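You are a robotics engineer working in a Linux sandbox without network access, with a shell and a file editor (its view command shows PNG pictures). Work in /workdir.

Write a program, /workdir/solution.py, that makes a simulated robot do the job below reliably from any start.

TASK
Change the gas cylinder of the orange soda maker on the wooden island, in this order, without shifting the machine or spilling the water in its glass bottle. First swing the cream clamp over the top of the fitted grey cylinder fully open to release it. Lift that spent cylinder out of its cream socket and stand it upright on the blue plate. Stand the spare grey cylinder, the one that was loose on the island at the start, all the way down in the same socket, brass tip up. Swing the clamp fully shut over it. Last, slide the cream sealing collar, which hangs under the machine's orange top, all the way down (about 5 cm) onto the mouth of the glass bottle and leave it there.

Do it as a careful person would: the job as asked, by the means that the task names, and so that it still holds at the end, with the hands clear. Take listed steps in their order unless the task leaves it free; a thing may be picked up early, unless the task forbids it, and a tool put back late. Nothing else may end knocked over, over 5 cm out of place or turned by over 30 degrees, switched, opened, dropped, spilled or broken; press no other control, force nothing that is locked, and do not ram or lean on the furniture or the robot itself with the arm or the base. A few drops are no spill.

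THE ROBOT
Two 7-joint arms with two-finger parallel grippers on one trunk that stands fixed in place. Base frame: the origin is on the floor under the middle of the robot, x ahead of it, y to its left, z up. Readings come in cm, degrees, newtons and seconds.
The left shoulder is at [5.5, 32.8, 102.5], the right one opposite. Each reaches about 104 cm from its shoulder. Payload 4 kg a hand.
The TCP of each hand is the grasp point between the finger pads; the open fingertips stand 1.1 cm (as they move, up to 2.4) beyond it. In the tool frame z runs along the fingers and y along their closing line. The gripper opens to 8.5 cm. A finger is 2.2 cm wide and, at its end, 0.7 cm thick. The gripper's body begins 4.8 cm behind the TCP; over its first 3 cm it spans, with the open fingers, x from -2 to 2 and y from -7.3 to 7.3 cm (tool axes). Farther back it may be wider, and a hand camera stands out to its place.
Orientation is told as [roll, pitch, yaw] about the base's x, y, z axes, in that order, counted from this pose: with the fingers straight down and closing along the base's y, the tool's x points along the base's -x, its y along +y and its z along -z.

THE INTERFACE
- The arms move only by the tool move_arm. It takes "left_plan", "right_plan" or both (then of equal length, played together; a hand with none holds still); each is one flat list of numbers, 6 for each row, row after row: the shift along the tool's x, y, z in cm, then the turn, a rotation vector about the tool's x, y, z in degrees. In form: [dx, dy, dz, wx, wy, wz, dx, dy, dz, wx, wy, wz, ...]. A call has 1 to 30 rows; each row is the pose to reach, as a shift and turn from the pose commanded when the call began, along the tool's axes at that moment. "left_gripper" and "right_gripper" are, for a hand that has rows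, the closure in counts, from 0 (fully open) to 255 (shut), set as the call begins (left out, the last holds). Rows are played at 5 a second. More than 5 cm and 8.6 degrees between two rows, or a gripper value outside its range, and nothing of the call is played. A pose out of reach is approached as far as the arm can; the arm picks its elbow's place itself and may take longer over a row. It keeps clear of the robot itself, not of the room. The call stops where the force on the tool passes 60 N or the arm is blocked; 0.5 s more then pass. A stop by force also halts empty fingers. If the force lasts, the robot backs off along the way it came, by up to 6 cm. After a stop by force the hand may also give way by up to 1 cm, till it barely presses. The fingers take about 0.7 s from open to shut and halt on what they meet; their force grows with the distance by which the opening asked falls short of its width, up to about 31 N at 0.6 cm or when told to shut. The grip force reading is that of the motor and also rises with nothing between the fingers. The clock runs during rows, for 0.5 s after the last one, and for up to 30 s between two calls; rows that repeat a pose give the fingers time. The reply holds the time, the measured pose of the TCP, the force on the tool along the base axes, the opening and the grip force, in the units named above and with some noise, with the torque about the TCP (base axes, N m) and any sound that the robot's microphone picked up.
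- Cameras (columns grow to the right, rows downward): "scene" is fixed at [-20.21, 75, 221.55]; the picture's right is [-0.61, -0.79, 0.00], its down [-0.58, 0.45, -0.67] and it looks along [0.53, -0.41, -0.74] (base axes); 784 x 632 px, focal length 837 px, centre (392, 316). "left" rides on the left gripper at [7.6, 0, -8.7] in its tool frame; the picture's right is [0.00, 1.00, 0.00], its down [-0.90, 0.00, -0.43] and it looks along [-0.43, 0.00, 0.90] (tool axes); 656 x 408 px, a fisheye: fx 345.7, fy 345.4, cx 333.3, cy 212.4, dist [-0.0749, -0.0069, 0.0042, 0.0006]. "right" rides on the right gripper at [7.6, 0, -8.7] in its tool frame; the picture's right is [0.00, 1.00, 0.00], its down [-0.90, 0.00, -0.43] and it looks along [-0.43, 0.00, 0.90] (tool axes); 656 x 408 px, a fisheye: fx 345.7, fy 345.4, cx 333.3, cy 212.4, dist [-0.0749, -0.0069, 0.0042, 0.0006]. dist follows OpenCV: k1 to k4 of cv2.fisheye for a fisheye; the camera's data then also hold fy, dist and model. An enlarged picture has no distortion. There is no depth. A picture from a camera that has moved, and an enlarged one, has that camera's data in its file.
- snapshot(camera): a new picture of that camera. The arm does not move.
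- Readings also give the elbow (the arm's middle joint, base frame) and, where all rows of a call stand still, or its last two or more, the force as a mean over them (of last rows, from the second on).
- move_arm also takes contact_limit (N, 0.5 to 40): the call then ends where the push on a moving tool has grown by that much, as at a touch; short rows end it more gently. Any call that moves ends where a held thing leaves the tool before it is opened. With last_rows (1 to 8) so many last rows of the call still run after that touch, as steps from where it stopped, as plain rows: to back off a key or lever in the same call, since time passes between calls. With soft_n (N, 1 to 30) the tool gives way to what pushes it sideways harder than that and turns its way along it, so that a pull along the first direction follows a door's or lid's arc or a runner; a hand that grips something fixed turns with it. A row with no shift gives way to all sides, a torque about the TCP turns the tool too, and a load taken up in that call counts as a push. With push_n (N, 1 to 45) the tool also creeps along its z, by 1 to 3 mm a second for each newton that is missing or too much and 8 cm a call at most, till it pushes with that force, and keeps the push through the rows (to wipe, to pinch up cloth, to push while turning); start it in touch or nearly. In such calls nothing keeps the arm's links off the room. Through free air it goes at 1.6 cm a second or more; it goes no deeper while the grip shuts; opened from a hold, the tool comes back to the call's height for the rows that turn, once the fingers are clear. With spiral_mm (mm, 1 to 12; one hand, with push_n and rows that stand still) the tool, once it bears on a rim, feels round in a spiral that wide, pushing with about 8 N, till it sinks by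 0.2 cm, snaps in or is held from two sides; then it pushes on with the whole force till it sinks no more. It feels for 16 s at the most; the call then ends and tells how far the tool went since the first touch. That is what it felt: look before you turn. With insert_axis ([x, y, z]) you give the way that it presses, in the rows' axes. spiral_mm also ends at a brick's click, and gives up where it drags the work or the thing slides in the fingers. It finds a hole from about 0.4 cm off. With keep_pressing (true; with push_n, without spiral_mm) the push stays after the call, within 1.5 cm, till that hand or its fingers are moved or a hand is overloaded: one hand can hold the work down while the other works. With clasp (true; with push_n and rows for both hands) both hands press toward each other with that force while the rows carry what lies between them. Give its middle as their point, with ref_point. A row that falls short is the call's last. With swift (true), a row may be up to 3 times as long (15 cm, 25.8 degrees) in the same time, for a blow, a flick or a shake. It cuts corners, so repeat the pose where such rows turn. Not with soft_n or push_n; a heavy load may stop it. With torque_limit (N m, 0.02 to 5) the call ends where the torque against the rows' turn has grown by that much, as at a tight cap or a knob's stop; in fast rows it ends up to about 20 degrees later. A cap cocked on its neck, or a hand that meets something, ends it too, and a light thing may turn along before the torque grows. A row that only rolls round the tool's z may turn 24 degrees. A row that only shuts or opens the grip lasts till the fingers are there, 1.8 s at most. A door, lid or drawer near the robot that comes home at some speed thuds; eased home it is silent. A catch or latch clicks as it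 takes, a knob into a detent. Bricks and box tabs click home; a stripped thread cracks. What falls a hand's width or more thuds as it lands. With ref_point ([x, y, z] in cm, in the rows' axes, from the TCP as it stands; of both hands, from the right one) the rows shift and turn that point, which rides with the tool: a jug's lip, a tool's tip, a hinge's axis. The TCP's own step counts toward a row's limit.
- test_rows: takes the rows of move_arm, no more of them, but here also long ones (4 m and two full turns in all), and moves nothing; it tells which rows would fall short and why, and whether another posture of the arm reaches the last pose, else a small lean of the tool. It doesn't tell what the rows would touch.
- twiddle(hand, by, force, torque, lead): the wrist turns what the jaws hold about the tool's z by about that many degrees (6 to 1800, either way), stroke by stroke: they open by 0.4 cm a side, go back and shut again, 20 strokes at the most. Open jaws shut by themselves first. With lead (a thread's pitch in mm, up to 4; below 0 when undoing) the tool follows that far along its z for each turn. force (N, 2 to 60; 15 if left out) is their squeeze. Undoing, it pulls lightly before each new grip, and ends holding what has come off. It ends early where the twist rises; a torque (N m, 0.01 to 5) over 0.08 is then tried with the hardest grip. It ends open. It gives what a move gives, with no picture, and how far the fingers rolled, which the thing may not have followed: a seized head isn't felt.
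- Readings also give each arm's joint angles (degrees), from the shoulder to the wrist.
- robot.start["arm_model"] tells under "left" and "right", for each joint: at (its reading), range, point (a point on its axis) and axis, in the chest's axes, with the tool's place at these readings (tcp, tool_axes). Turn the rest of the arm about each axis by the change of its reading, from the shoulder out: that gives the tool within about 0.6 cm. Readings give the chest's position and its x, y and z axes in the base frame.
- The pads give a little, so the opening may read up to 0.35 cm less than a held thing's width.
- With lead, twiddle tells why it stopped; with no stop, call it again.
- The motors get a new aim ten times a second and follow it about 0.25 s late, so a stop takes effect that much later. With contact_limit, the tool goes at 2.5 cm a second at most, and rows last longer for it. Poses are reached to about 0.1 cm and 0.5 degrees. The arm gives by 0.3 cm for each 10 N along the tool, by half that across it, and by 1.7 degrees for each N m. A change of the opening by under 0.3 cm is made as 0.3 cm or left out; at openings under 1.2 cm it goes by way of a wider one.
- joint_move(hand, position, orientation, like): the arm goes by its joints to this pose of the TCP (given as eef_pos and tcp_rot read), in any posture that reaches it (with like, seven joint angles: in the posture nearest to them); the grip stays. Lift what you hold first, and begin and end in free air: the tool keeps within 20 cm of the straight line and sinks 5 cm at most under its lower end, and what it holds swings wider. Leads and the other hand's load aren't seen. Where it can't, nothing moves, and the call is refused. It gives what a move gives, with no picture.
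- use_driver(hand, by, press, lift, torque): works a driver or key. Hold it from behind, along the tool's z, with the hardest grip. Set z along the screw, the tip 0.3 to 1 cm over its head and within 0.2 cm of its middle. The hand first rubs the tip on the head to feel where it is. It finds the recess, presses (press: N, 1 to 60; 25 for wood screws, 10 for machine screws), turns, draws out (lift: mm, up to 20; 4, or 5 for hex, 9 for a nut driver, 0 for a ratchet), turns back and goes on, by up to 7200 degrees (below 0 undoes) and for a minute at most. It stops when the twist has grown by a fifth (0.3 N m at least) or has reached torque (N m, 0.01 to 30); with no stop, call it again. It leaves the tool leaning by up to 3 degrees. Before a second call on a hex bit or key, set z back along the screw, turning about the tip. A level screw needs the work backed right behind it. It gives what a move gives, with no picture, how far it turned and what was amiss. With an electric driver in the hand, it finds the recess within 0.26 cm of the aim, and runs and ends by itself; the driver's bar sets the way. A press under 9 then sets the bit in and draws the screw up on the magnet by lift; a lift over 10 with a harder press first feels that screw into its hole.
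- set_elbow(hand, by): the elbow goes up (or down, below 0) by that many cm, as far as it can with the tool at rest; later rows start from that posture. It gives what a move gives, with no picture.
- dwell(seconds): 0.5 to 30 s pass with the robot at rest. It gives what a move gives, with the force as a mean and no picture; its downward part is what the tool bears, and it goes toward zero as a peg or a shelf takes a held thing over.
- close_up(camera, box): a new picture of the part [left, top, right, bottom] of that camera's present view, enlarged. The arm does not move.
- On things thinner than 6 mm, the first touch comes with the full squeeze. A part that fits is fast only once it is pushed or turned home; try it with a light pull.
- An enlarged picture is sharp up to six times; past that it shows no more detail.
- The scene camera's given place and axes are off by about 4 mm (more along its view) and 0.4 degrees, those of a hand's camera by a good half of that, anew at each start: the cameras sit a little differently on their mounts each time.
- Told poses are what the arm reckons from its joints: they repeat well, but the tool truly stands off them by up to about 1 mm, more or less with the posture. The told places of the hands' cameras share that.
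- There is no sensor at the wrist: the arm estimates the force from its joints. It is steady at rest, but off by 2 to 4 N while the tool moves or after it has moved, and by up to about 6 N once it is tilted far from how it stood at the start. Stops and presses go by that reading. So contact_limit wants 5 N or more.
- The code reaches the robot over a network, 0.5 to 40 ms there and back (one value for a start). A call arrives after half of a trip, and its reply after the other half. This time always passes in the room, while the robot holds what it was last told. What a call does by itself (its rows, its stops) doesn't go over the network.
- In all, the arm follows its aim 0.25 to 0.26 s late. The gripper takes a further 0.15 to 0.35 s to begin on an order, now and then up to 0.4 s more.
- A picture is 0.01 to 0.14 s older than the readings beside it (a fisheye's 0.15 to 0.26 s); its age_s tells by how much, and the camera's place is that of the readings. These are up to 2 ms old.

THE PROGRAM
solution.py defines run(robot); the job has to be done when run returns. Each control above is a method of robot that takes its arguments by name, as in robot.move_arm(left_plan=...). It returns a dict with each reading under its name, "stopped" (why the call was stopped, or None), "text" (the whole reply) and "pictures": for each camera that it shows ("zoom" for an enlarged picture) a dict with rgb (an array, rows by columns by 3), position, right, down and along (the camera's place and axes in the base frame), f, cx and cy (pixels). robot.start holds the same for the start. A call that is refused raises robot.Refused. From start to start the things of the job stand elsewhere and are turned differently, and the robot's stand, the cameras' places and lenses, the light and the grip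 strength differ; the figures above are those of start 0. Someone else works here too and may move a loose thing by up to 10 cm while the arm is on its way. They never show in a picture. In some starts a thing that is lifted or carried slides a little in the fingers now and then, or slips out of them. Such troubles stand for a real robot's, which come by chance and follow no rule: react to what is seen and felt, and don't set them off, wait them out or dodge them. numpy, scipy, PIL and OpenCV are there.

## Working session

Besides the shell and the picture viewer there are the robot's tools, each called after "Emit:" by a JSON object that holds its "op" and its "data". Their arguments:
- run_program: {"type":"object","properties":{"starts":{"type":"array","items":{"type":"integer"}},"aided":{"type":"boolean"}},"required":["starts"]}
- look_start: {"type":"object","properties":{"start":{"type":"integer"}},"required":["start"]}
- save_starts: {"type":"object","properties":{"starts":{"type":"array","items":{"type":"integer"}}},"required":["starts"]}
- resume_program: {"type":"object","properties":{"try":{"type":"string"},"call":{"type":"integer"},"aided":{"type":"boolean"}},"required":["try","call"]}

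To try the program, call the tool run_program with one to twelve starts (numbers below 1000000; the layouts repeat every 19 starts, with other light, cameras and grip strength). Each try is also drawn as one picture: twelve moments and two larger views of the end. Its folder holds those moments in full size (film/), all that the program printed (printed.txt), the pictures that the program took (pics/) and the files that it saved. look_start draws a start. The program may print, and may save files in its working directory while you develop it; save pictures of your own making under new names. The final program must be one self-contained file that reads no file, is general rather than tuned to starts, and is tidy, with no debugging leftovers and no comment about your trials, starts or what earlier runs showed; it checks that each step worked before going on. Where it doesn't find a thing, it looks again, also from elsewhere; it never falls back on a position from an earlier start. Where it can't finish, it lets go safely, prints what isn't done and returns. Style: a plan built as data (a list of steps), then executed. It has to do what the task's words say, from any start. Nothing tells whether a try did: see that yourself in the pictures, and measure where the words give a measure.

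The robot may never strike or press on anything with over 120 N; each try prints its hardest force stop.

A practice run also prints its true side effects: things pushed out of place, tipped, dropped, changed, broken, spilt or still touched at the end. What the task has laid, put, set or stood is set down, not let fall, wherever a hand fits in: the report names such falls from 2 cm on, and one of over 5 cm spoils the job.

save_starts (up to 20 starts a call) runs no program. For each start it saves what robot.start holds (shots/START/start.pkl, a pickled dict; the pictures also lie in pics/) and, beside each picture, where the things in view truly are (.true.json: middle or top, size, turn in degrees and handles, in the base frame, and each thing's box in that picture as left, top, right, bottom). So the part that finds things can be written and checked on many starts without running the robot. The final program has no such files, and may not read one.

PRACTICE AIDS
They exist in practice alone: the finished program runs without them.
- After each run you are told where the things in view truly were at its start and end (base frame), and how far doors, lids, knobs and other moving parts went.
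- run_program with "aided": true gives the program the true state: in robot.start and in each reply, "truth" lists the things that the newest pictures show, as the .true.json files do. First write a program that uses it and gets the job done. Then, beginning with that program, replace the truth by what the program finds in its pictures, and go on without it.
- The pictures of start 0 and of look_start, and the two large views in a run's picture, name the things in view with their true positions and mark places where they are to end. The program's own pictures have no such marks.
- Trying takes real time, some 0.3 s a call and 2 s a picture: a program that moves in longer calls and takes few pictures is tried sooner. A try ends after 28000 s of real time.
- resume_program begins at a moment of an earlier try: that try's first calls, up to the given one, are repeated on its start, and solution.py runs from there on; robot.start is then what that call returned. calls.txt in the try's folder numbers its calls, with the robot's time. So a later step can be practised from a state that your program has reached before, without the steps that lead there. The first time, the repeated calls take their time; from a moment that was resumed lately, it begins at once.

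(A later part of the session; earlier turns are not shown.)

```bash
cd /workdir; cat src/h_world* src/i_carry*
```

```text
# ---------------------------------------------------------------- knowing the scene

REST = (44.0, 40.0, 141.0, -10.0, 35.0)     # x, y, z, yaw and pitch of a hand that is out of the way
VIEWPOINTS = [(38.0, 52.0, 141.0, 15.0, 55.0), (52.0, 22.0, 141.0, -20.0, 45.0),
              (62.0, 50.0, 141.0, -25.0, 50.0), (28.0, 58.0, 141.0, 45.0, 50.0)]
UNSEEN = prism((85.0, 0.0), 0.0, WORKTOP + 35.0, half=(57.0, 150.0))    # where things may be, until all are found
NEAR, FAR = 16.0, 55.0                      # between these distances a hand's camera measures well
TITLES = {"machine": "soda maker", "plate": "blue plate", "spare": "spare cylinder", "spent": "spent cylinder"}


class World:
    """What is known of the things and the arms, and the means to look and to get about."""

    def __init__(self, robot):
        self.robot = robot
        self.hands = [Hand(robot, "left"), Hand(robot, "right")]
        self.things = {}
        self.grip = None                    # the hold on a cylinder, while one is in a hand
        self.island = np.zeros((0, 3))      # points of the island's top on which something has stood
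        self.scene_correction = np.zeros(3)

    @property
    def machine(self):
        return self.things["machine"]

    @property
    def surveyed(self):
        return len(self.things) == len(TITLES)

    @property
    def free_hands(self):
        return [hand for hand in self.hands if not (self.grip and self.grip.hand is hand)]

    def holds(self, name):
        return self.grip is not None and self.grip.name == name

    def other(self, hand):
        return self.hands[hand is self.hands[0]]

    def others(self, name):
        return [thing for key, thing in self.things.items() if key != name]

    def obstacles(self, without=()):
        """The things as obstacles, leaving out the named things and parts of the machine."""
        return [shape for name, thing in self.things.items() if name not in without for shape in thing.obstacles(without)]

    def note(self, name, thing):
        """Record where a standing thing is; a cylinder in the socket goes along with the machine."""
        if name == "machine":
            self.things.update({key: thing.fitted for key in self.things if self.in_socket(key)})
        self.things[name] = thing
        footprint = (thing.point([(x, y, 0.0) for x in (-4.7, 18.8) for y in (-7.0, 7.0)]) if name == "machine"
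                     else thing.place + (9.0 if name == "plate" else 5.0) * AROUND)
        self.island = np.vstack([self.island, footprint])

    def stands(self, name, height):
        return abs(self.things[name].z - self.machine.z - height) < 0.7

    def in_socket(self, name):
        return self.stands(name, SOCKET_FLOOR) and self.things[name].distance(self.machine.place) < 1.5

    def on_plate(self, name):
        return self.stands(name, PLATE_FLOOR) and self.things[name].distance(self.things["plate"].place) < 3.5

    def supported(self, name):
        """Whether a cylinder stands with its whole foot in the socket, on the plate or on the bare island."""
        foot = np.r_[self.things[name].place[:2], self.machine.z + 1.0, CYLINDER_RADIUS]
        on_island = self.stands(name, 0.0) and distances(foot[None], self.obstacles((name,)))[0] > 0.0
        return on_island or self.on_plate(name) or self.in_socket(name)

    def space(self, hand, without=(), other_at_rest=True):
        other = self.other(hand)
        return Space(hand.model, self.obstacles(without) + [UNSEEN] * (not self.surveyed),
                     other.model.spheres(other.viewpoint(*REST), OPEN_GAP) if other_at_rest else other.spheres)

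    def travel(self, hand, goal):
        """Take an empty hand to a posture, looking again on the way wherever it nears a thing."""
        hand.withdraw()
        stops = self.space(hand, other_at_rest=False).route(hand.posture, goal, hand.gap)
        for first, second in zip(stops, stops[1:]):
            for joints in np.linspace(first, second, int(joint_distance(first, second) / 22.0) + 2)[1:]:
                if self.surveyed and distances(hand.model.spheres(joints, hand.gap), self.obstacles()).min() < 12.0:
                    self.look(hand)
                hand.swing_to(joints)

    def resting(self, hand):
        return joint_distance(hand.joints, hand.viewpoint(*REST)) < 10.0

    def rest(self, hand):
        if not self.resting(hand):
            self.travel(hand, hand.viewpoint(*REST))

    def go_to_work(self, hand, posture):
        self.rest(self.other(hand))
        self.travel(hand, posture)

    def picture(self, hand=None):
        """A new picture from a hand's camera, or else from the scene camera."""
        if hand:
            hand.pause()
        camera = hand.side if hand else "scene"
        return Picture(self.robot.snapshot(camera=camera)["pictures"][camera],
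                       np.vstack([each.spheres for each in self.hands]), 0.0 if hand else self.scene_correction)

    def find(self, name, pictures, reach=14.0):
        """Fit a known thing where it was, or else at a place nearby that the pictures bear out much better."""
        thing, others = self.things[name], self.others(name)
        found = sighting(pictures, thing, thing.DOUBT, others)
        if found or self.in_socket(name):
            return found
        middle = thing.point((10.2, 0.0, 0.0)) if name == "machine" else thing.place
        found = seek(pictures, thing, middle[:2, None] + [-reach, reach], others)
        if found and found.contradicts(thing):
            new, old = (sum(fit(picture, guess, thing.DOUBT, others).merit for picture in pictures)
                        for guess in (found.thing, thing))
            return found if new > old + thing.LEAST_HITS else None
        return found

    def look(self, hand, needed=None, own=None):
        """Check the standing things in new pictures; the needed one has to be seen."""
        pictures, changes = [own or self.picture(hand), self.picture()], []
        for name, thing in list(self.things.items()):
            if self.holds(name):
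                continue
            found = self.find(name, pictures)
            if not found and name == needed:
                found = self.find(name, [self.picture(self.other(hand))])
                if not found:
                    self.search(name, thing)
                    raise Changed(f"the {TITLES[name]} had to be sought from elsewhere")
            if found and found.contradicts(thing):
                changes.append(TITLES[name])
                self.note(name, replace(found.thing, z=thing.z))
            elif found and NEAR < found.distance < FAR and (found.exact or name == needed):
                self.things[name] = replace(found.thing, z=thing.z)
        if changes:
            raise Changed(f"moved: the {' and the '.join(changes)}")

    def search(self, name, kind, pictures=()):
        """Find a thing anywhere on the island, taking the free hands to new viewpoints until it is seen."""
        pictures = list(pictures)
        for viewpoint in [None] * bool(pictures) + [REST] + VIEWPOINTS:
            if viewpoint:
                for hand in self.free_hands:
                    with suppress(Trouble):
                        self.travel(hand, hand.viewpoint(*viewpoint))
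                pictures += [self.picture()] + [self.picture(hand) for hand in self.free_hands]
            found = seek(pictures[-6:], kind, WORK_AREA, self.others(name))
            if found:
                return self.note(name, found.thing)
        raise Trouble(f"the {TITLES[name]} is nowhere to be seen")

    def align_scene_camera(self, picture):
        """Correct the scene camera's place, so that it sees the machine where the hands do."""
        found = fit(picture, self.machine, {"x": 1.5, "y": 1.5, "yaw": 0.5}, self.others("machine"))
        if found.convincing:
            self.scene_correction = self.scene_correction + self.machine.place - found.thing.place
            picture.eye += self.machine.place - found.thing.place


# ---------------------------------------------------------------- holding a cylinder

@dataclass(frozen=True)
class Hold:
    """How a cylinder lies between the pads of a hand."""
    hand: Hand
    height: float       # of the pads over its foot
    tilt: float         # about the pads' closing line
    depth: float        # of its axis beyond the TCP
    aside: float = 0.0  # of its axis along the closing line

    LEAST_HITS = 40
    DOUBT = {"height": 0.4, "depth": 0.05, "aside": 0.1}

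    @property
    def axis(self):
        return turn((0, 1, 0), self.tilt)[:, 0]

    @property
    def foot(self):
        return np.array([0.0, self.aside, self.depth]) - self.height * self.axis

    @property
    def place(self):
        return self.hand.position + self.hand.axes @ self.foot

    @property
    def cylinder(self):
        return Cylinder(*self.place, *np.degrees(np.arcsin((self.hand.axes @ self.axis)[:2])))

    def parts(self):
        return self.cylinder.parts()

    def pose(self, foot, yaw, lean=0.0):
        """The tool pose that has the foot at the given place and the cylinder upright, or leaning to the right."""
        axes = aim(yaw, roll=lean) @ turn((0, 1, 0), -self.tilt)
        return foot - axes @ self.foot, axes


class Grip:
    """Follows a cylinder from the moment it is gripped, by comparing how it looks with how it looked."""

    def __init__(self, world, hand, name, swivel):
        self.world, self.hand, self.name, self.swivel = world, hand, name, swivel
        up, foot = UP @ hand.axes, (world.things[name].place - hand.position) @ hand.axes
        pad = foot - foot[0] / up[0] * up
        self.hold = Hold(hand, -foot[0], -np.degrees(np.arcsin(up[2])), pad[2])
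        self.seen = fit(world.picture(hand), self.hold, {"height": 0.3, "depth": 0.2, "aside": 0.3}).thing
        self.unloaded = hand.force[2]

    @property
    def bearing(self):
        """Whether the hand carries the cylinder's weight."""
        return self.hand.force[2] < self.unloaded - 0.5 * CYLINDER_WEIGHT

    @property
    def sound(self):
        """Whether the cylinder still lies well enough in the hand for exact work."""
        return self.hold.height < HIGHEST_GRIP and abs(self.hold.tilt) < 3.0

    def see(self, picture):
        """The cylinder as it was, or else as slid along the pads or tilted about them, if that fits much better."""
        best = fit(picture, self.seen, Hold.DOUBT)
        for tilts, doubt in (((0.0,), Hold.DOUBT), ((-5.0, 5.0), {**Hold.DOUBT, "tilt": 2.0})):
            if not best.exact:
                fits = [fit(picture, moved(self.seen, ("height", "tilt"), change), doubt)
                        for change in itertools.product(np.arange(-1.0, 8.0), tilts)]
                best = max([best] + [found for found in fits if found.merit > best.merit + 20],
                           key=lambda found: found.merit)
        return best

    def check(self):
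        """Take up any clear slide or tilt of the cylinder in the hand; returns the hand's picture."""
        picture = self.world.picture(self.hand)
        found = self.see(picture)
        for name, least in (("height", 0.12), ("tilt", 2.0)):
            change = getattr(found.thing, name) - getattr(self.seen, name)
            if found.convincing and abs(change) > least:
                self.hold, self.seen = (moved(hold, [name], [change]) for hold in (self.hold, self.seen))
        self.world.things[self.name] = self.hold.cylinder
        return picture

    def room(self, foot, lean):
        """Least room around the arm and the cylinder's upper part, if it were held that way."""
        position, axes = self.hold.pose(foot, self.hand.yaw, lean)
        space = self.world.space(self.hand, (self.name,))
        load = np.c_[foot + LOAD[1:, 2:3] * (axes @ self.hold.axis), LOAD[1:, 3]]
        return min(space.clearance(self.hand.model.posture(position, axes, self.swivel), self.hand.gap) - 1.0,
                   distances(load, space.obstacles).min())

    def go(self, foot, step, lean=0.0, **limits):
        """Take the cylinder's foot to a place; False if the hand was stopped."""
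        return self.hand.move([self.hold.pose(foot, self.hand.yaw, lean)] * 2, step, **limits)

    def lift(self, height):
        """Bring the foot to a height; the arm gives way under the load, so this may take a few moves."""
        foot = np.r_[self.hold.place[:2], height]
        for _ in range(4):
            if abs(self.hold.place[2] - height) < 0.3 or not self.go(foot, 0.4):
                break


# ---------------------------------------------------------------- moving a cylinder

ENTRY_LEAN = 8.0
WALL_TORQUE = 0.4       # N m at the hand, when the foot bears lightly on the socket's wall


def way_for(world, name, goals):
    way = plan_transfer(world, name, goals)
    if not way.chart:
        raise Changed(f"there is no free way for the {TITLES[name]}")
    return way


def pick_up(world, name, way):
    hand, yaw = way.chart.hand, way.yaws[0]
    world.go_to_work(hand, way.chart.postures(world.things[name].place, yaw, STAND_OFF))
    hand.set_fingers(OPEN)
    for back in (5.5, 0.0):
        world.look(hand, name)
        hand.advance(*grasp_pose(world.things[name].place, yaw, back))
    world.look(hand, name)
    hand.set_fingers(SHUT)
    if abs(hand.gap - 2 * CYLINDER_RADIUS) > 0.5:
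        hand.set_fingers(OPEN)
        raise Changed(f"the fingers did not close on the {TITLES[name]}")
    world.grip = Grip(world, hand, name, way.chart.swivel)


def keep_watch(world, needed=None):
    """Make sure that the cylinder hangs in the hand and that the other things stand as known."""
    grip = world.grip
    stopped = grip.hand.stopped
    world.look(grip.hand, needed, grip.check())
    if stopped or not grip.bearing:
        raise Changed(f"the {TITLES[grip.name]} slipped or touched something")


def carry(world, way):
    """Take the held cylinder along a way, in short stretches with a look after each."""
    grip, hand = world.grip, world.grip.hand
    world.rest(world.other(hand))
    grip.lift(way.feet[0, 2])
    keep_watch(world)
    effort = np.cumsum(np.linalg.norm(np.diff(np.c_[way.feet, way.yaws / 3.0], axis=0), axis=1))
    for piece in np.split(np.arange(1, len(way.feet)), np.searchsorted(effort, np.arange(9.0, effort[-1] - 2.0, 9.0))):
        hand.hold_elbow(grip.swivel)
        hand.move(map(grip.hold.pose, way.feet[piece], way.yaws[piece]), 0.9, contact_limit=7.0)
        keep_watch(world)


def lower(world, foot):
    """Lower the held cylinder until it touches; True if it then stands as deep as the given place."""
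    grip, hand = world.grip, world.grip.hand
    for _ in range(3):
        if grip.bearing and grip.hold.place[2] > foot[2] + 0.4:
            grip.go(foot - 0.7 * UP, 0.2, contact_limit=6.0)
    grip.check()
    if grip.hold.place[2] > foot[2] + 0.7:
        return False
    while grip.bearing and grip.hold.place[2] > foot[2] - 0.7 and not hand.stopped:
        hand.move([(hand.position - 0.1 * UP, hand.axes)] * 3)
    grip.check()
    return not grip.bearing


def tip_in(grip, foot):
    """Bring the held cylinder's foot from the socket's rim into the socket; True if it went in.

    The socket has less play than the cameras can judge. So the cylinder leans until the low edge of its
    foot dips in, that edge slides up to the wall, which centres it, and there the cylinder is righted.
    """
    hand = grip.hand
    lean = max((-ENTRY_LEAN, ENTRY_LEAN), key=lambda lean: grip.room(foot, lean))
    low_side = np.sign(lean) * aim(hand.yaw)[:, 1]
    grip.go(foot - low_side + 1.1 * UP, 0.4, lean)
    free = hand.torque
    grip.go(foot - low_side - 0.6 * UP, 0.15, lean, contact_limit=5.0)
    for step in [1.0] + [0.2] * 6:
        hand.shift(step * low_side, 0.15)
        if (hand.torque - free) @ np.cross(UP, low_side) > WALL_TORQUE:
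            break
    grip.go(grip.hold.place - 0.6 * UP, 0.4)
    return grip.bearing and hand.shift(-0.4 * (low_side + UP), 0.2)


def let_go(world):
    """Open the fingers round a cylinder that stands, draw back, and see that it does stand."""
    grip, hand = world.grip, world.grip.hand
    if grip.hold.cylinder.lean > 1.5:
        grip.go(grip.hold.place, 0.2, contact_limit=8.0)
    world.note(grip.name, Cylinder(*grip.hold.place))
    hand.set_fingers(OPEN)
    world.grip, hand.inserted = None, STAND_OFF
    hand.withdraw()
    world.look(hand, grip.name)


def set_down(world, foot):
    if not lower(world, foot):
        raise Changed(f"the {TITLES[world.grip.name]} does not stand")
    let_go(world)


def put_aside(world):
    """Stand the held cylinder on the nearest safe place."""
    grip = world.grip
    grip.check()
    if grip.bearing or not world.supported(grip.name):
        way = way_for(world, grip.name, CarryMap(world, grip.hand, grip.swivel, (grip.name,)).free_places())
        carry(world, way)
        set_down(world, way.goal)
    else:
        let_go(world)


def fetch(world, name, goals):
    """Bring a cylinder to above one of the goals, gripping it anew if it has slipped; returns that goal."""
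    grip = world.grip
    if grip and (grip.name != name or not grip.sound or (not grip.bearing and world.supported(name))):
        put_aside(world)
    if not world.grip:
        pick_up(world, name, way_for(world, name, goals))
    way = way_for(world, name, goals)
    carry(world, way)
    if way.final:
        return way.goal
    set_down(world, way.goal)
    return fetch(world, name, goals)
```

```bash
cd /workdir; cat src/j_steps*
```

```text
# ---------------------------------------------------------------- the steps

def survey(world):
    for hand in world.hands:
        if hand.position[2] < WORKTOP + 35.0:
            hand.move([(hand.position + 20.0 * UP, turn((0, 1, 0), -38.0) @ hand.axes)], 3.0)
    for hand in world.hands:
        world.rest(hand)
    pictures = [world.picture()] + [world.picture(hand) for hand in world.hands]
    world.search("machine", Machine(), pictures)
    world.things["spent"] = world.machine.fitted
    world.align_scene_camera(pictures[0])
    world.search("plate", Plate(), pictures)
    world.search("spare", Cylinder(), pictures)


def reach_for(world, part, stroke, slants, rolls=(0,)):
    """Bring the shut fingers of the better-placed hand up to a part; returns the hand and the stroke's poses."""
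    plans = [(*plan_push(world.space(hand, (part,)), hand.posture, world.machine, stroke, slants, rolls), hand)
             for hand in world.hands]
    merit, axes, posture, hand = max(plans, key=lambda plan: plan[0])
    if not np.isfinite(merit):
        raise Trouble(f"no arm has room to push the {part}")
    hand.withdraw()
    hand.set_fingers(SHUT)
    world.go_to_work(hand, posture)
    for index in (1, 3):
        world.look(hand, "machine")
        path = stick_path(world.machine, stroke, axes)
        hand.advance(path[index], axes)
    return hand, [(position, axes) for position in path[4:-3]]


def measure(world, hand, part, values, doubt):
    """Draw the hand back and see where the clamp or the collar now is."""
    hand.withdraw()
    for viewer in (hand, None, world.other(hand)):
        machine = gauge(world.picture(viewer), world.machine, part, values, doubt, world.others("machine"))
        if machine:
            world.things["machine"] = replace(world.machine, **{part: getattr(machine, part)})
            return
    raise Changed(f"the {part} cannot be seen")


def measure_clamp(world, hand):
    measure(world, hand, "clamp", np.linspace(0.0, CLAMP_OPEN, 5), 8.0)


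def open_clamp(world):
    start = world.machine.clamp
    hand, poses = reach_for(world, "clamp", clamp_stroke(start, max(CLAMP_OPEN - 3.0, start + 8.0)), range(-40, 41, 10))
    hand.move(poses, 0.5, contact_limit=40.0)
    measure_clamp(world, hand)


def make_room(world, goals):
    """Stand the spare cylinder elsewhere if it is in the way of the spent one."""
    hindered = np.inf if world.holds("spare") else plan_transfer(world, "spent", goals).cost
    if hindered < EASY_WAY:
        return
    way = plan_transfer(world, "spent", goals, ("spare",))
    if way.cost + 2.0 * EXTRA_GRIP < hindered:
        postures = np.vstack([way.chart.postures(way.feet, way.yaws, back) for back in (0.0, STAND_OFF)])
        swept = way.chart.hand.model.spheres(postures, OPEN_GAP)[:, :-1]
        places = way.chart.free_places()
        room = np.array([distances(swept, Cylinder(*place).obstacles()).min() for place in places])
        set_down(world, fetch(world, "spare", places[room > min(4.0, room.max() - 0.5)]))


def remove_spent(world):
    def on_plate():
        plate = world.things["plate"]
        return np.array([plate.x, plate.y, world.machine.z + PLATE_FLOOR])

    if world.in_socket("spent") and not world.holds("spent"):
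        make_room(world, on_plate()[None])
    fetch(world, "spent", on_plate()[None])
    keep_watch(world, "plate")
    world.grip.go(on_plate() + 1.2 * UP, 0.5, contact_limit=7.0)
    set_down(world, on_plate())


def insert_spare(world):
    fetch(world, "spare", world.machine.fitted.place[None])
    grip = world.grip
    for ahead in (0.0, 0.5, -0.5, 1.0, -1.0):
        keep_watch(world, "machine")
        rim = world.machine.point((0.0, 0.0, SOCKET_LIP))
        if tip_in(grip, rim + ahead * heading(grip.hand.yaw)):
            if lower(world, np.r_[grip.hold.place[:2], world.machine.fitted.z]):
                return let_go(world)
        grip.lift(rim[2] + 0.8)
    put_aside(world)
    raise Changed("the cylinder did not go into the socket")


def shut_clamp(world):
    hand, poses = reach_for(world, "clamp", clamp_stroke(world.machine.clamp, 5.0), range(-40, 41, 10))
    clicks = hand.clicks
    if hand.move(poses[:-1], 0.5, contact_limit=30.0):
        hand.press_home(clicks, 2.5)
    hand.rise(1.8)
    measure_clamp(world, hand)


def lower_collar(world):
    stroke = collar_stroke(world.machine.collar, COLLAR_TRAVEL - 0.6)
    hand, poses = reach_for(world, "handle", stroke, range(-10, 91, 10), (0, -45, 45, -90, 90))
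    clicks = hand.clicks
    hand.shift((poses[-2][0] - hand.position) * UP, 0.4)
    hand.press_home(clicks, 3.0)
    hand.rise(1.8)
    measure(world, hand, "collar", np.linspace(0.0, COLLAR_TRAVEL, 4), 0.6)


def clear_hands(world):
    for hand in world.hands:
        world.rest(hand)
    world.look(world.hands[0])


# ---------------------------------------------------------------- the plan

@dataclass(frozen=True)
class Step:
    title: str
    act: Callable       # makes one attempt
    done: Callable      # judges by what was last seen and felt


ATTEMPTS = 10
PLAN = [
    Step("find the soda maker, the plate and the spare cylinder", survey, lambda world: world.surveyed),
    Step("swing the clamp open", open_clamp, lambda world: world.machine.clamp > CLAMP_OPEN - 6.0),
    Step("stand the spent cylinder on the plate", remove_spent, lambda world: not world.grip and world.on_plate("spent")),
    Step("stand the spare cylinder in the socket", insert_spare, lambda world: not world.grip and world.in_socket("spare")),
    Step("swing the clamp shut", shut_clamp, lambda world: world.machine.clamp < 2.0),
    Step("slide the collar down onto the bottle", lower_collar, lambda world: world.machine.collar > COLLAR_TRAVEL - 0.4),
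    Step("take the hands clear", clear_hands, lambda world: all(map(world.resting, world.hands))),
]


def execute(world, step):
    for _ in range(ATTEMPTS):
        if step.done(world):
            return
        try:
            step.act(world)
        except Changed as change:
            print(f"Trying again to {step.title}: {change}.")
    if not step.done(world):
        raise Trouble(f"{ATTEMPTS} attempts failed")


def give_up(world):
    """Set down what is held and take the hands away from the things."""
    for step in (Step("set the cylinder down", put_aside, lambda world: not world.grip), PLAN[-1]):
        try:
            execute(world, step)
        except (Trouble, world.robot.Refused) as trouble:
            print(f"Could not {step.title}: {trouble}.")
            return


def run(robot):
    world = World(robot)
    for index, step in enumerate(PLAN):
        try:
            execute(world, step)
        except (Trouble, robot.Refused) as trouble:
            print(f"Stopping: {trouble}.")
            give_up(world)
            print("Not done: " + "; ".join(step.title for step in PLAN[index:]) + ".")
            return
        print(f"Done: {step.title}.")
```

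```bash
cd /workdir; cat src/c_vision* src/d_find*
```

```text
# ---------------------------------------------------------------- pictures

class Picture:
    """One camera picture, with the robot's own shape as spheres that may hide things."""

    def __init__(self, data, spheres, correction=0.0):
        self.eye = np.array(data["position"], float) + correction
        self.axes = np.array([data["right"], data["down"], data["along"]], float)
        self.focal = np.array([data["f"], data.get("fy", data["f"])], float)
        self.centre = np.array([data["cx"], data["cy"]], float) - 0.5
        self.lens = data["dist"] if data.get("model") == "fisheye" else None
        self.colour = cv2.GaussianBlur(np.log(data["rgb"].astype(np.float32) + 12.0), (0, 0), 0.8)
        self.size = np.array(self.colour.shape[1::-1])
        self.spheres = spheres[np.linalg.norm(spheres[:, :3] - self.eye, axis=1) > spheres[:, 3] + 1.0] + [0, 0, 0, 0.55]

    def project(self, points):
        seen = (points - self.eye) @ self.axes.T
        if self.lens is None:
            scale = 1.0 / np.maximum(seen[..., 2], 1e-3)
        else:
            off = np.maximum(np.hypot(seen[..., 0], seen[..., 1]), 1e-9)
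            angle = np.minimum(np.arctan2(off, seen[..., 2]), 1.5)
            scale = angle * np.polyval([*self.lens[::-1], 1.0], angle ** 2) / off
        return self.centre + self.focal * seen[..., :2] * scale[..., None]

    def sample(self, pixels):
        """Logarithms of red, green and blue at an array of pixel positions."""
        flat = pixels.reshape(-1, 2).astype(np.float32)
        padded = np.pad(flat, ((0, 1024 - len(flat) % 1024), (0, 0))).reshape(-1, 1024, 2)
        colours = cv2.remap(self.colour, padded, None, cv2.INTER_LINEAR, borderMode=cv2.BORDER_REPLICATE)
        return colours.reshape(-1, 3)[:len(flat)].reshape(*pixels.shape[:-1], 3)

    def shows(self, points, parts=()):
        """Whether each point lies in the picture with neither the robot nor parts before it."""
        pixels = self.project(points)
        visible = np.all((pixels > 3) & (pixels < self.size - 4), axis=-1)
        if self.lens is not None:
            visible &= np.linalg.norm(pixels - self.centre, axis=-1) < 0.49 * self.size[0]
        offsets = self.spheres[:, :3] - self.eye
        depth = unit(points - self.eye) @ offsets.T
        grazed = (offsets ** 2).sum(axis=1) - depth ** 2 < self.spheres[:, 3] ** 2
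        nearer = (depth > 0) & (depth < np.linalg.norm(points - self.eye, axis=-1)[..., None])
        visible &= ~(grazed & nearer).any(axis=-1)
        for solid, axes, origin in parts:
            visible[visible] = ~solid.hides((self.eye - origin) @ axes, (points[visible] - origin) @ axes)
        return visible

    def covered(self, parts):
        """Mask of the pixels that show the robot or the given parts."""
        mask = np.zeros(self.colour.shape[:2], np.uint8)
        loops = [solid.outline((self.eye - origin) @ axes, 0.5)[0] @ axes.T + origin for solid, axes, origin in parts]
        circle = heading(np.arange(0, 360, 20))[:, :2]
        for sphere in self.spheres:
            ray = unit(sphere[:3] - self.eye)
            right = unit(np.cross(ray, [0.01, 0.02, 1.0]))
            if ray @ self.axes[2] > 0.3:
                loops.append(sphere[:3] + sphere[3] * circle @ np.array([right, np.cross(ray, right)]))
        for loop in loops:
            cv2.fillPoly(mask, [np.clip(self.project(loop), -5000, 5000).astype(np.int32)], 1)
        if self.lens is not None:
            rows, columns = np.indices(mask.shape)
            mask[np.hypot(columns - self.centre[0], rows - self.centre[1]) > 0.49 * self.size[0]] = 1
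        return np.pad(mask, 1, constant_values=1).astype(bool)

    def probe(self, points, covered):
        """Colours at the points, and whether each one is in plain view."""
        pixels = self.project(points)
        cell = np.clip(np.rint(pixels) + 1, 0, self.size + 1).astype(int)
        return self.sample(pixels), ~covered[cell[..., 1], cell[..., 0]]


def pinkness(colour):
    """High on the orange machine; near zero on wood, cream, grey and blue."""
    return colour @ np.array([1.0, -1.6, 0.6], np.float32)


def blueness(colour):
    return colour[..., 2] - colour[..., 0]


def contrast(first, second):
    """Difference of two colours, in which a change of hue counts more than one of shade."""
    step = first - second
    shade = step.mean(axis=-1)
    return np.sqrt(shade ** 2 + 2.0 * ((step - shade[..., None]) ** 2).sum(axis=-1))


# ---------------------------------------------------------------- fitting outlines

class Outline:
    """The visible outline of a thing in one picture, and the edges that lie across it."""

    def __init__(self, picture, thing, others):
        self.picture = picture
        parts = thing.parts()
        spacing = max(0.15, 5.0 * np.linalg.norm(parts[0][2] + 15 * UP - picture.eye) / picture.focal[0])
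        self.local, normals = [], []
        for index, (solid, axes, origin) in enumerate(parts):
            points, along = solid.outline((picture.eye - origin) @ axes, spacing)
            keep = picture.shows(points @ axes.T + origin, parts[:index] + parts[index + 1:] + others)
            points, along = points[keep], along[keep]
            self.local.append(points)
            normals.append(unit(picture.project((points + 0.02 * along) @ axes.T + origin)
                                - picture.project(points @ axes.T + origin))[:, ::-1] * [1, -1])
        self.normals = np.vstack(normals)
        self.pixels = self.project(thing)

    def project(self, thing):
        return self.picture.project(np.vstack(
            [points @ axes.T + origin for points, (_, axes, origin) in zip(self.local, thing.parts())]))

    def shift(self, thing):
        """How far each point moves across the outline if the thing lies as given."""
        return ((self.project(thing) - self.pixels) * self.normals).sum(axis=1)

    def edges(self, reach):
        """Edge strength from -reach to reach pixels across the outline."""
        across = np.arange(-reach - 1, reach + 2)[None, :, None, None] * self.normals[:, None, None]
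        beside = np.array([-2.0, 0.0, 2.0])[:, None] * (self.normals[:, ::-1] * [1, -1])[:, None, None]
        strip = self.picture.sample(self.pixels[:, None, None] + across + beside)
        line = strip.mean(axis=2)
        oblique = contrast(strip[:, 1:-1, 0], strip[:, 1:-1, 2]) / 2
        return np.maximum(contrast(line[:, 2:], line[:, :-2]) - oblique, 0.0)


@dataclass(frozen=True)
class Fit:
    thing: Thing
    hits: int           # points of the visible outline that lie on an edge
    misses: int         # those that do not
    distance: float     # from the camera
    pixel: float        # width of a pixel at that distance

    @property
    def merit(self):
        return self.hits - self.misses

    @property
    def convincing(self):
        return self.hits >= self.thing.LEAST_HITS and self.hits > 1.4 * self.misses

    @property
    def exact(self):
        return self.convincing and self.hits > 2.8 * self.misses

    def contradicts(self, thing):
        """Whether it lies farther from a thing's known place than a view from that distance can be wrong."""
        return self.thing.distance(thing.place) > 1.4 + 8.0 * self.pixel


def moved(thing, names, steps):
    return replace(thing, **{name: getattr(thing, name) + step for name, step in zip(names, steps)})


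def best_trials(edges, slopes, trials, blur, total):
    """The trial steps that bring most of the outline onto edges, the best first."""
    last = edges.shape[1] - 1
    ridge = (edges >= ndimage.maximum_filter1d(edges, 3, axis=1)) * edges / (edges + 0.2)
    gain = np.max([ridge[:, np.clip(np.arange(last + 1) + offset, 0, last)] * np.exp(-0.5 * (offset / blur) ** 2)
                   for offset in range(-int(2 * blur) - 1, int(2 * blur) + 2)], axis=0)
    columns = np.clip(np.rint(trials @ slopes.T).astype(int) + last // 2, 0, last)
    merit = gain[np.arange(len(edges)), columns].mean(axis=1) - 0.004 * ((total + trials) ** 2).sum(axis=1)
    return trials[np.argsort(-merit)[:25]]


def fine_step(edges, slopes, total):
    """Robust least-squares step onto the nearest edges, and which points then lie on one."""
    rows, reach = np.arange(len(edges)), edges.shape[1] // 2
    ridge = (edges[:, 1:-1] >= edges[:, :-2]) & (edges[:, 1:-1] >= edges[:, 2:])
    peak = (ridge * edges[:, 1:-1] * np.exp(-0.5 * (np.arange(1 - reach, reach) / 2.5) ** 2)).argmax(axis=1) + 1
    before, top, after = (edges[rows, peak + offset] for offset in (-1, 0, 1))
    miss = peak - reach + np.clip((after - before) / np.maximum(2 * (2 * top - before - after), 1e-6), -1, 1)
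    strong = ridge[rows, peak - 1] * top / (top + 0.1)
    step = np.zeros_like(total)
    for _ in range(5):
        weight = strong / (1.0 + (miss - slopes @ step) ** 2) / 2.0
        step = np.linalg.solve(slopes.T @ (weight[:, None] * slopes) + np.eye(len(total)),
                               slopes.T @ (weight * miss) - total)
    return step, (np.abs(miss - slopes @ step) < 1.5) & (strong > 0.4)


def fit(picture, thing, doubt, others=()):
    """Move the thing, within the doubt given for each of its fields, onto the picture's edges."""
    names, scale = list(doubt), np.array(list(doubt.values()), float)
    others = [part for other in others for part in other.parts()]
    distance = np.linalg.norm(thing.place + 15.0 * UP - picture.eye)
    pixel, random = distance / picture.focal[0], np.random.default_rng(0)
    total, spread = np.zeros(len(names)), np.eye(len(names))
    for searching in [True] * 4 + [False] * 3:
        outline = Outline(picture, thing, others)
        if len(outline.pixels) < thing.LEAST_HITS:
            return Fit(thing, 0, 0, distance, pixel)
        slopes = np.column_stack([outline.shift(moved(thing, names, 0.02 * step)) / 0.02 for step in np.diag(scale)])
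        if searching:
            sway = np.sqrt(((slopes @ spread) * slopes).sum(axis=1))
            trials = random.multivariate_normal(np.zeros(len(names)), spread, 2500)
            trials[0] = 0.0
            best = best_trials(outline.edges(int(np.clip(3.0 * np.percentile(sway, 90), 4, 90))),
                               slopes, trials, max(0.7, 0.15 * np.percentile(sway, 75)), total)
            step = best[0]
            spread = (best - step).T @ (best - step) / len(best) + 0.04 * spread
        else:
            step, on_edge = fine_step(outline.edges(4), slopes, total)
        total += step
        thing = moved(thing, names, step * scale)
    return Fit(thing, int(on_edge.sum()), int((~on_edge).sum()), distance, pixel)


# ---------------------------------------------------------------- finding the things

AROUND = heading(np.arange(0.0, 360.0, 22.5))


def disc_score(picture, covered, places, height, inner, outer, feature, full):
    """How much of a ring round each place is higher in the feature than a wider ring."""
    inside, inside_seen = picture.probe(places[:, None] + height * UP + inner * AROUND, covered)
    outside, outside_seen = picture.probe(places[:, None] + height * UP + outer * AROUND, covered)
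    step = np.clip((feature(inside) - feature(outside)) / full, -1.0, 1.0)
    return (step * (inside_seen & outside_seen)).mean(axis=1)


def machine_score(picture, covered, places):
    return disc_score(picture, covered, places, 32.0, 4.5, 12.0, pinkness, 0.3)


def plate_score(picture, covered, places):
    return disc_score(picture, covered, places, 1.5, 8.5, 12.5, blueness, 0.8)


def cylinder_score(picture, covered, places):
    """How much the picture shows a grey column with a brass tip at each place."""
    aside = 4.6 * unit(np.cross(places - picture.eye, UP))[:, None]
    axis = places[:, None] + np.arange(3.0, 26.0, 2.0)[:, None] * UP
    (body, seen), (left, left_seen), (right, right_seen) = (
        picture.probe(axis + side * aside, covered) for side in (0, -1, 1))
    tip, tip_seen = picture.probe(places + 29.0 * UP, covered)
    grey = np.clip((blueness(body) - np.median(blueness(body)) - 0.25) / 0.25, -1.0, 1.0)
    edge = np.minimum(np.where(left_seen, contrast(body, left), 0.3), np.where(right_seen, contrast(body, right), 0.3))
    column = (np.minimum(grey, edge / 0.4 - 0.2) * seen).mean(axis=1)
    brass = np.clip((blueness(body[:, -1]) - blueness(tip)) / 0.4 - 1.0, -1.0, 1.0) * (tip_seen & seen[:, -1])
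    return column + 0.4 * np.minimum(brass, 2.0 * grey[:, -1])


def likely_places(pictures, score, area, others):
    """The best few peaks of a score, summed over the pictures, within an area of the island's top."""
    xs, ys = (np.arange(low, high, 1.25) for low, high in area)
    places = np.stack(np.meshgrid(xs, ys, [WORKTOP]), axis=-1).reshape(-1, 3)
    parts = [part for other in others for part in other.parts()]
    total = sum(ndimage.maximum_filter(score(picture, picture.covered(parts), places).reshape(len(ys), -1), 3)
                for picture in pictures)
    tall = [shape for other in others for shape in other.obstacles() if shape[-1] > WORKTOP + 3.0]
    if score is cylinder_score:
        total *= distances(np.c_[places + 2.0 * UP, 0.0 * places[:, 0]], tall).reshape(total.shape) > 2.0
    total = ndimage.gaussian_filter(total, 1.5)
    peaks = np.flatnonzero((total == ndimage.maximum_filter(total, 5)) & (total > 0.05))
    return places[peaks[np.argsort(-total.ravel()[peaks])[:5]]]


def machine_guesses(pictures, machine, top):
    """The machine with its orange top over the given place, in the turns that match the edges best."""
    def merit(guess):
        strength = np.concatenate([Outline(picture, guess, []).edges(5).max(axis=1) for picture in pictures])
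        return -(strength / (strength + 0.3)).sum() / (len(strength) + 20)

    return sorted((replace(machine.at(top - 10.2 * heading(yaw)), yaw=yaw) for yaw in range(0, 360, 15)), key=merit)[:6]


def sighting(pictures, thing, doubt, others):
    """The convincing fit from the nearest camera, if there is one."""
    for picture in sorted(pictures, key=lambda picture: np.linalg.norm(picture.eye - thing.place)):
        found = fit(picture, thing, doubt, others)
        if found.convincing:
            return found
    return None


def seek(pictures, thing, area, others):
    """Find a thing of the given kind anywhere within the area."""
    score = {Machine: machine_score, Plate: plate_score, Cylinder: cylinder_score}[type(thing)]
    for place in likely_places(pictures, score, area, others):
        if isinstance(thing, Machine):
            guesses, doubt = machine_guesses(pictures, thing, place), {"x": 2.0, "y": 2.0, "yaw": 8.0}
        else:
            guesses, doubt = [thing.at((*place[:2], thing.z))], {"x": 2.0, "y": 2.0}
        for guess in guesses:
            found = sighting(pictures, guess, doubt, others)
            if found:
                return found
    return None


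def gauge(picture, machine, part, values, doubt, others):
    """The machine with its clamp or collar where the picture shows it, or None."""
    fits = [fit(picture, replace(machine, **{part: value}), {"x": 0.2, "y": 0.2, "z": 0.2, "yaw": 0.3, part: doubt}, others)
            for value in values]
    best = max(fits, key=lambda found: found.merit)
    return best.thing if best.convincing else None
```

```bash
cd /workdir; cat src/e_arm* src/f_hand*
```

```text
# ---------------------------------------------------------------- model of an arm

OPEN_GAP = 8.5
TRAVEL_MARGINS = (4.5, 3.0, 2.0)                # the widest that leaves a way is kept
ELBOW_WEIGHT, WRIST_WEIGHT, HAND_WEIGHT = 19.4, 19.1, 10.7      # the arm's weight, shared out to three points
SHOULDER_TORQUE = 34.4                          # N m, with a small reserve
HAND_BULK = [0, 1, 8, 9, 16, 18, 20, 21, 23]    # the few spheres that outline the hand
LINKS = list(range(24, 33))                     # forearm, elbow and upper arm


def hand_spheres(gap):
    """The gripper with its camera as spheres (x, y, z, radius) in the tool frame."""
    shut = 1.0 - min(gap / OPEN_GAP, 1.0)
    tip = 1.1 + 1.3 * np.sin(shut * np.pi / 2)
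    paired = [(0.0, gap / 2 + 0.35, tip - 0.9, 1.1), (0.0, gap / 2 + 0.55, tip - 2.6, 1.15),
              (0.0, gap / 2 + 1.6, tip - 4.8, 1.6), (0.0, 5.8 - 2.6 * shut, -6.5 + 1.8 * shut, 1.8),
              (0.0, 5.6 - 0.9 * shut, -8.8 + 2.3 * shut, 1.7), (0.0, 3.2 - 2.2 * shut, -5.8 + 1.2 * shut, 1.9),
              (0.0, 1.8, -7.4, 2.6), (5.5, 2.5, -15.2, 2.4)]
    single = [(0.0, 0.0, z, 4.0) for z in (-12.0, -15.0, -18.0)] + [(0.0, 0.0, z, 4.5) for z in (-22.0, -26.0)]
    single += [(0.0, 0.0, -31.0, 5.8), (-4.0, 0.0, -10.1, 2.4), (8.1, 0.0, -9.9, 2.2)]
    return np.array([(x, side * y, z, radius) for x, y, z, radius in paired for side in (1, -1)] + single)


def chain(points, directions, angles):
    """Turn an arm about its joints' axes: the hand's turn and shift, and where the axes then lie."""
    axes, shift, new_points, new_directions = np.eye(3), np.zeros((*angles.shape[:-1], 3)), [], []
    for index, (point, direction) in enumerate(zip(points, directions)):
        new_points.append(axes @ point + shift)
        new_directions.append(axes @ direction + 0.0 * shift)
        axes = axes @ turn(direction, angles[..., index])
        shift = new_points[-1] - axes @ point
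    return axes, shift, np.stack(new_points, -2), np.stack(new_directions, -2)


class ArmModel:
    """Kinematics of one arm, which stands straight up at zero. All methods work on arrays of postures."""

    def __init__(self, start, side):
        given = start["arm_model"][side]
        chest, origin = np.array(start["chest axes"]).T, np.array(start["chest position"])
        self.low, self.high = np.array(given["range"]).T
        self.low[3] = 15.0      # a straight elbow can hardly be steered
        axes, shift, points, directions = chain(np.array(given["point"]) @ chest.T + origin,
                                                unit(np.array(given["axis"]) @ chest.T), -np.array(given["at"]))
        self.directions = np.rint(directions)
        self.senses = self.directions.sum(axis=1)
        self.upright_tool = np.rint(axes @ chest @ np.array(given["tool_axes"]).T)
        self.shoulder = np.r_[points[0, :2], points[1, 2]]
        top = (axes @ (chest @ given["tcp"] + origin) + shift)[2]
        self.upper, self.lower, self.hand = np.diff([*points[[1, 3, 5], 2], top])
        self.points = self.shoulder + np.cumsum([0, 0, 0, self.upper, 0, self.lower, 0])[:, None] * UP

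    def forward(self, joints):
        """TCP, tool axes, and the places of the joints."""
        axes, shift, points, _ = chain(self.points, self.directions, joints)
        return axes @ (self.points[-1] + self.hand * UP) + shift, axes @ self.upright_tool, points

    def posture(self, position, axes, swivel=0.0, wrist=-1.0):
        """Elbow-up joint angles for tool poses, with the upper arm rolled by swivel; NaN out of reach."""
        reach = position - self.hand * axes[..., 2] - self.shoulder
        with np.errstate(invalid="ignore"):
            bend = np.arccos(((reach ** 2).sum(-1) - self.upper ** 2 - self.lower ** 2) / (2 * self.upper * self.lower))
            ahead = self.lower * np.sin(bend) * np.cos(np.radians(swivel))
            aside = self.lower * np.sin(bend) * np.sin(np.radians(swivel))
            along = self.upper + self.lower * np.cos(bend)
            lean = np.arccos(reach[..., 2] / np.hypot(ahead, along)) - np.arctan2(ahead, along)
            swing = (np.arctan2(reach[..., 1], reach[..., 0])
                     - np.arctan2(aside, ahead * np.cos(lean) + along * np.sin(lean)))
        swing, lean, bend = np.degrees([swing, lean, bend])
        forearm = turn(UP, swing) @ turn((0, 1, 0), lean) @ turn(UP, swivel + 0 * bend) @ turn((0, 1, 0), bend)
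        rest = np.swapaxes(forearm, -1, -2) @ axes @ self.upright_tool.T
        wrist_joints = np.degrees([np.arctan2(wrist * rest[..., 1, 2], wrist * rest[..., 0, 2]),
                                   wrist * np.arccos(np.clip(rest[..., 2, 2], -1, 1)),
                                   np.arctan2(wrist * rest[..., 2, 1], -wrist * rest[..., 2, 0])])
        return np.stack([wrap(swing), lean, swivel + 0 * bend, bend, *wrist_joints], -1) * self.senses

    def shoulder_torque(self, joints, load):
        """What the arm's own weight and a load ask of the joint that raises the upper arm, in N m."""
        tcp, _, points = self.forward(joints)
        moment = (ELBOW_WEIGHT * (points[..., 3, :] - self.shoulder) + WRIST_WEIGHT * (points[..., 5, :] - self.shoulder)
                  + (HAND_WEIGHT + load) * (tcp - self.shoulder))
        return np.abs((moment * heading(joints[..., 0] * self.senses[0])).sum(axis=-1)) / 100.0

    def slack(self, joints):
        """Distance of each posture from the nearest joint limit."""
        return np.minimum(joints - self.low, self.high - joints).min(axis=-1)

    def spheres(self, joints, gap):
        """The hand, then the forearm and the upper arm, as spheres in the base frame."""
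        tcp, tool, points = self.forward(joints)
        hand = hand_spheres(gap)
        links = [(3, 5, share, 4.9) for share in (0.8, 0.62, 0.44, 0.26)] + [(3, 3, 0.0, 7.0)]
        links += [(1, 3, share, 5.4) for share in (0.8, 0.6, 0.4, 0.2)]
        links += [(1, 1, 0.0, 6.5)]
        first, second, share, radius = map(np.array, zip(*links))
        centres = np.concatenate([tcp[..., None, :] + hand[:, :3] @ np.swapaxes(tool, -1, -2),
                                  points[..., first, :] + share[:, None] * (points[..., second, :] - points[..., first, :])],
                                 axis=-2)
        radii = np.broadcast_to(np.r_[hand[:, 3], radius], centres.shape[:-1])
        return np.concatenate([centres, radii[..., None]], axis=-1)


def distances(spheres, obstacles):
    """Gap between every sphere and the nearest of the prisms."""
    x, y, z, size = np.moveaxis(spheres.astype(np.float32), -1, 0)
    nearest = np.full(x.shape, 99.0, np.float32)
    for middle_x, middle_y, cos, sin, half_x, half_y, radius, bottom, top in np.array(obstacles, np.float32):
        along = np.abs((x - middle_x) * cos + (y - middle_y) * sin) - half_x
        across = np.abs((y - middle_y) * cos - (x - middle_x) * sin) - half_y
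        beside = np.maximum(np.hypot(np.maximum(along, 0), np.maximum(across, 0)) - radius, 0)
        nearest = np.minimum(nearest, np.hypot(beside, np.maximum(np.maximum(bottom - z, z - top), 0)))
    return nearest - size


class Space:
    """What one arm has to keep clear of: the things, the island, the robot and the room."""

    def __init__(self, model, obstacles, other_arm):
        self.model, self.obstacles = model, obstacles
        self.surroundings = [prism(ball, ball[2] - ball[3], ball[2] + ball[3], ball[3])
                             for ball in other_arm[HAND_BULK + LINKS]]
        self.surroundings += [prism((-5.5, 0), 0.0, 150.0, 3.0), prism((-2, 0), 147.0, 162.0, half=(8.5, 8.5)),
                              prism(model.shoulder * [1, -1, 1], 0.0, 108.0, 6.0),
                              prism((0, 0), 0.0, WORKTOP - 2.0, 400.0),
                              prism((-125, 0), 0.0, 250.0, half=(100.0, 300.0)),
                              prism((0, 205), 0.0, 250.0, half=(300.0, 100.0)),
                              prism((0, -205), 0.0, 250.0, half=(300.0, 100.0))]

    def clearance(self, joints, gap):
        """Least room around the arm in each posture; nearness to a joint's limit counts as little room.

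        The links' places are less sure than the hand's, so their room is counted short.
        """
        spheres = self.model.spheres(joints, gap)
        room = distances(spheres, self.obstacles)
        room[..., LINKS] -= 1.5
        around = distances(spheres[..., HAND_BULK + LINKS, :], self.surroundings) - 2.0
        hand, upper_arm = spheres[..., HAND_BULK, None, :], spheres[..., None, -4:, :]
        own = np.linalg.norm(hand[..., :3] - upper_arm[..., :3], axis=-1) - hand[..., 3] - upper_arm[..., 3] - 2.0
        return np.nan_to_num(np.min([room[..., :-1].min(axis=-1), around.min(axis=-1), own.min(axis=(-1, -2)),
                                     self.model.slack(joints) / 3.0], axis=0), nan=-9.0)

    def route(self, start, goal, gap):
        """Postures that lead from start to goal through free air, joined by straight joint motion."""
        ends = np.array([start, goal])
        room_at_ends = self.clearance(ends, gap)

        def free(postures, margin):
            from_ends = joint_distance(postures[:, None], ends)
            wanted = np.minimum((room_at_ends - 0.4 + 0.08 * from_ends).min(axis=1), margin)
            return self.clearance(postures, gap) >= wanted

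        random = np.random.default_rng(0)
        for margin, spread in itertools.product(TRAVEL_MARGINS, (25.0, 45.0, 70.0)):
            stops = start + random.uniform(-0.2, 1.2, (500, 1)).clip(0, 1) * (goal - start)
            stops += random.normal(0.0, spread, stops.shape) * random.uniform(0.15, 1.0, (len(stops), 1))
            nodes = np.vstack([ends, stops[free(stops, margin)][:200]])
            lengths, proven = joint_distance(nodes[:, None], nodes) + 5.0, set()
            for _ in range(700):
                path = trace(dijkstra(csr_matrix(lengths), indices=0, return_predecessors=True)[1], 1)
                if len(path) < 2:
                    break
                for first, second in zip(path, path[1:]):
                    if (first, second) not in proven:
                        count = int(lengths[first, second] / 1.5) + 2
                        if not free(np.linspace(nodes[first], nodes[second], count), margin).all():
                            lengths[first, second] = lengths[second, first] = 0.0
                            break
                        proven.add((first, second))
                else:
                    return nodes[path]
        raise Trouble("the arm finds no free way")


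def joint_distance(first, second):
    """Difference of postures in degrees, where the joints that swing more of the arm count more."""
    return np.linalg.norm((first - second) * [1.0, 1.0, 0.7, 0.8, 0.45, 0.45, 0.2], axis=-1)


def trace(previous, node):
    """The nodes of a shortest way through a graph, given its last one and each node's predecessor."""
    path = [node]
    while previous[path[-1]] >= 0:
        path.append(previous[path[-1]])
    return path[::-1]


# ---------------------------------------------------------------- driving an arm

HANGING = np.diag([-1.0, 1.0, -1.0])    # tool axes at which the told orientation is zero
OPEN, SHUT = 0, 255
HARDEST_PUSH = 46.0


class Hand:
    """One arm of the robot, with its latest readings."""

    def __init__(self, robot, side):
        self.robot, self.side = robot, side
        self.model = ArmModel(robot.start, side)
        self.clicks = 0
        self.inserted = 0.0     # how far the fingers have to draw back to be in free air
        self.read(robot.start)

    def read(self, reply):
        self.position, angles, self.joints, self.force, self.torque, self.gap = (
            np.array(reply[f"{self.side}_{name}"], float)
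            for name in ("eef_pos", "tcp_rot", "joint angles", "ft_force", "torque", "finger_gap"))
        self.axes = Rotation.from_euler("xyz", angles, degrees=True).as_matrix() @ HANGING
        self.clicks += "heard: click" in reply["text"]
        self.stopped = reply["stopped"]

    @property
    def spheres(self):
        return self.model.spheres(self.joints, self.gap) + np.r_[self.position - self.model.forward(self.joints)[0], 0.0]

    @property
    def yaw(self):
        return np.degrees(np.arctan2(self.axes[1, 2], self.axes[0, 2]))

    @property
    def posture(self):
        """The model's joint angles for the present pose; they differ a little from the real arm's."""
        _, _, swivel, _, _, bend, _ = self.joints * self.model.senses
        posture = self.model.posture(self.position, self.axes, swivel, np.sign(bend))
        return posture if np.abs(posture - self.joints).max() < 20.0 else self.joints

    def viewpoint(self, x, y, z, yaw, pitch):
        """Posture for a pose that is given for the left hand and mirrored for the right."""
        mirror = np.sign(self.model.shoulder[1])
        return self.model.posture(np.array([x, mirror * y, z]), aim(mirror * yaw, pitch), 0.0, 1.0)

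    def move(self, poses, step=2.0, closure=None, **limits):
        """Lead the tool through poses (position, axes), step cm to a row; False if it was stopped."""
        rows, (position, axes) = [], (self.position, self.axes)
        for next_position, next_axes in poses:
            twist = rotation_between(axes, next_axes)
            count = int(max(np.linalg.norm(next_position - position), np.linalg.norm(twist) / 2.0) / step) + 1
            rows += [(position + share * (next_position - position),
                      axes @ Rotation.from_rotvec(share * twist, degrees=True).as_matrix())
                     for share in np.arange(1, count + 1) / count]
            position, axes = next_position, next_axes
        if closure is not None:
            limits[f"{self.side}_gripper"] = closure
        for first in range(0, len(rows), 30):
            plan = [float(number) for position, axes in rows[first:first + 30]
                    for number in (*(position - self.position) @ self.axes, *rotation_between(self.axes, axes))]
            self.read(self.robot.move_arm(**{f"{self.side}_plan": plan}, **limits))
            if self.stopped:
                return False
        return True

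    def shift(self, offset, step=2.0, **limits):
        return self.move([(self.position + offset, self.axes)], step, **limits)

    def advance(self, position, axes):
        """Feel the way forward to a pose among the things."""
        start = self.position
        arrived = self.move([(position, axes)] * 2, 0.5, contact_limit=8.0)
        self.inserted += (self.position - start) @ self.axes[:, 2]
        if not arrived:
            raise Changed(f"the {self.side} hand met something")

    def withdraw(self):
        if self.inserted > 0.0:
            self.shift(-self.inserted * self.axes[:, 2], 1.0)
        self.inserted = 0.0

    def pause(self):
        """Stand still, so that the force is read at rest and a picture is sharp."""
        self.read(self.robot.dwell(seconds=0.5))

    def set_fingers(self, closure):
        self.move([(self.position, self.axes)] * 8, closure=closure)

    def hold_elbow(self, swivel):
        """Undo the elbow's drift, so that the arm keeps the posture that was planned."""
        postures = np.array([self.posture, self.model.posture(self.position, self.axes, swivel)])
        if abs(postures[1, 2] - postures[0, 2]) > 4.0:
            elbows = self.model.forward(postures)[2][:, 3]
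            self.read(self.robot.set_elbow(hand=self.side, by=float(elbows[1, 2] - elbows[0, 2])))

    def swing_to(self, joints):
        """Go to a nearby posture by the joints or, where that is refused, lead the tool along the same way."""
        position, axes, _ = self.model.forward(joints)
        with warnings.catch_warnings():
            warnings.simplefilter("ignore")
            angles = Rotation.from_matrix(axes @ HANGING).as_euler("xyz", degrees=True)
        try:
            self.read(self.robot.joint_move(hand=self.side, position=position.tolist(),
                                            orientation=angles.tolist(), like=joints.tolist()))
        except self.robot.Refused:
            self.move(zip(*self.model.forward(np.linspace(self.posture, joints, 5)[1:])[:2]))
        if self.stopped:
            raise Trouble(f"the {self.side} arm met something on its way")

    def press_home(self, clicks_before, depth):
        """Press down in small steps, by depth at most, until a click was heard and the part stands firm."""
        lowest, enough = self.position[2] - depth, HARDEST_PUSH
        while self.position[2] > lowest and self.force[2] < enough and not self.stopped:
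            if self.clicks > clicks_before:
                enough = min(enough, self.force[2] + 5.0)
            self.move([(self.position - 0.15 * UP, self.axes)] * 3)

    def rise(self, height):
        """Lift the tool off a part; the arm has to unbend first, so this may take a few moves."""
        goal = self.position + height * UP
        for _ in range(4):
            if self.position[2] < goal[2] - 0.4:
                self.move([(goal, self.axes)], 0.6)
```

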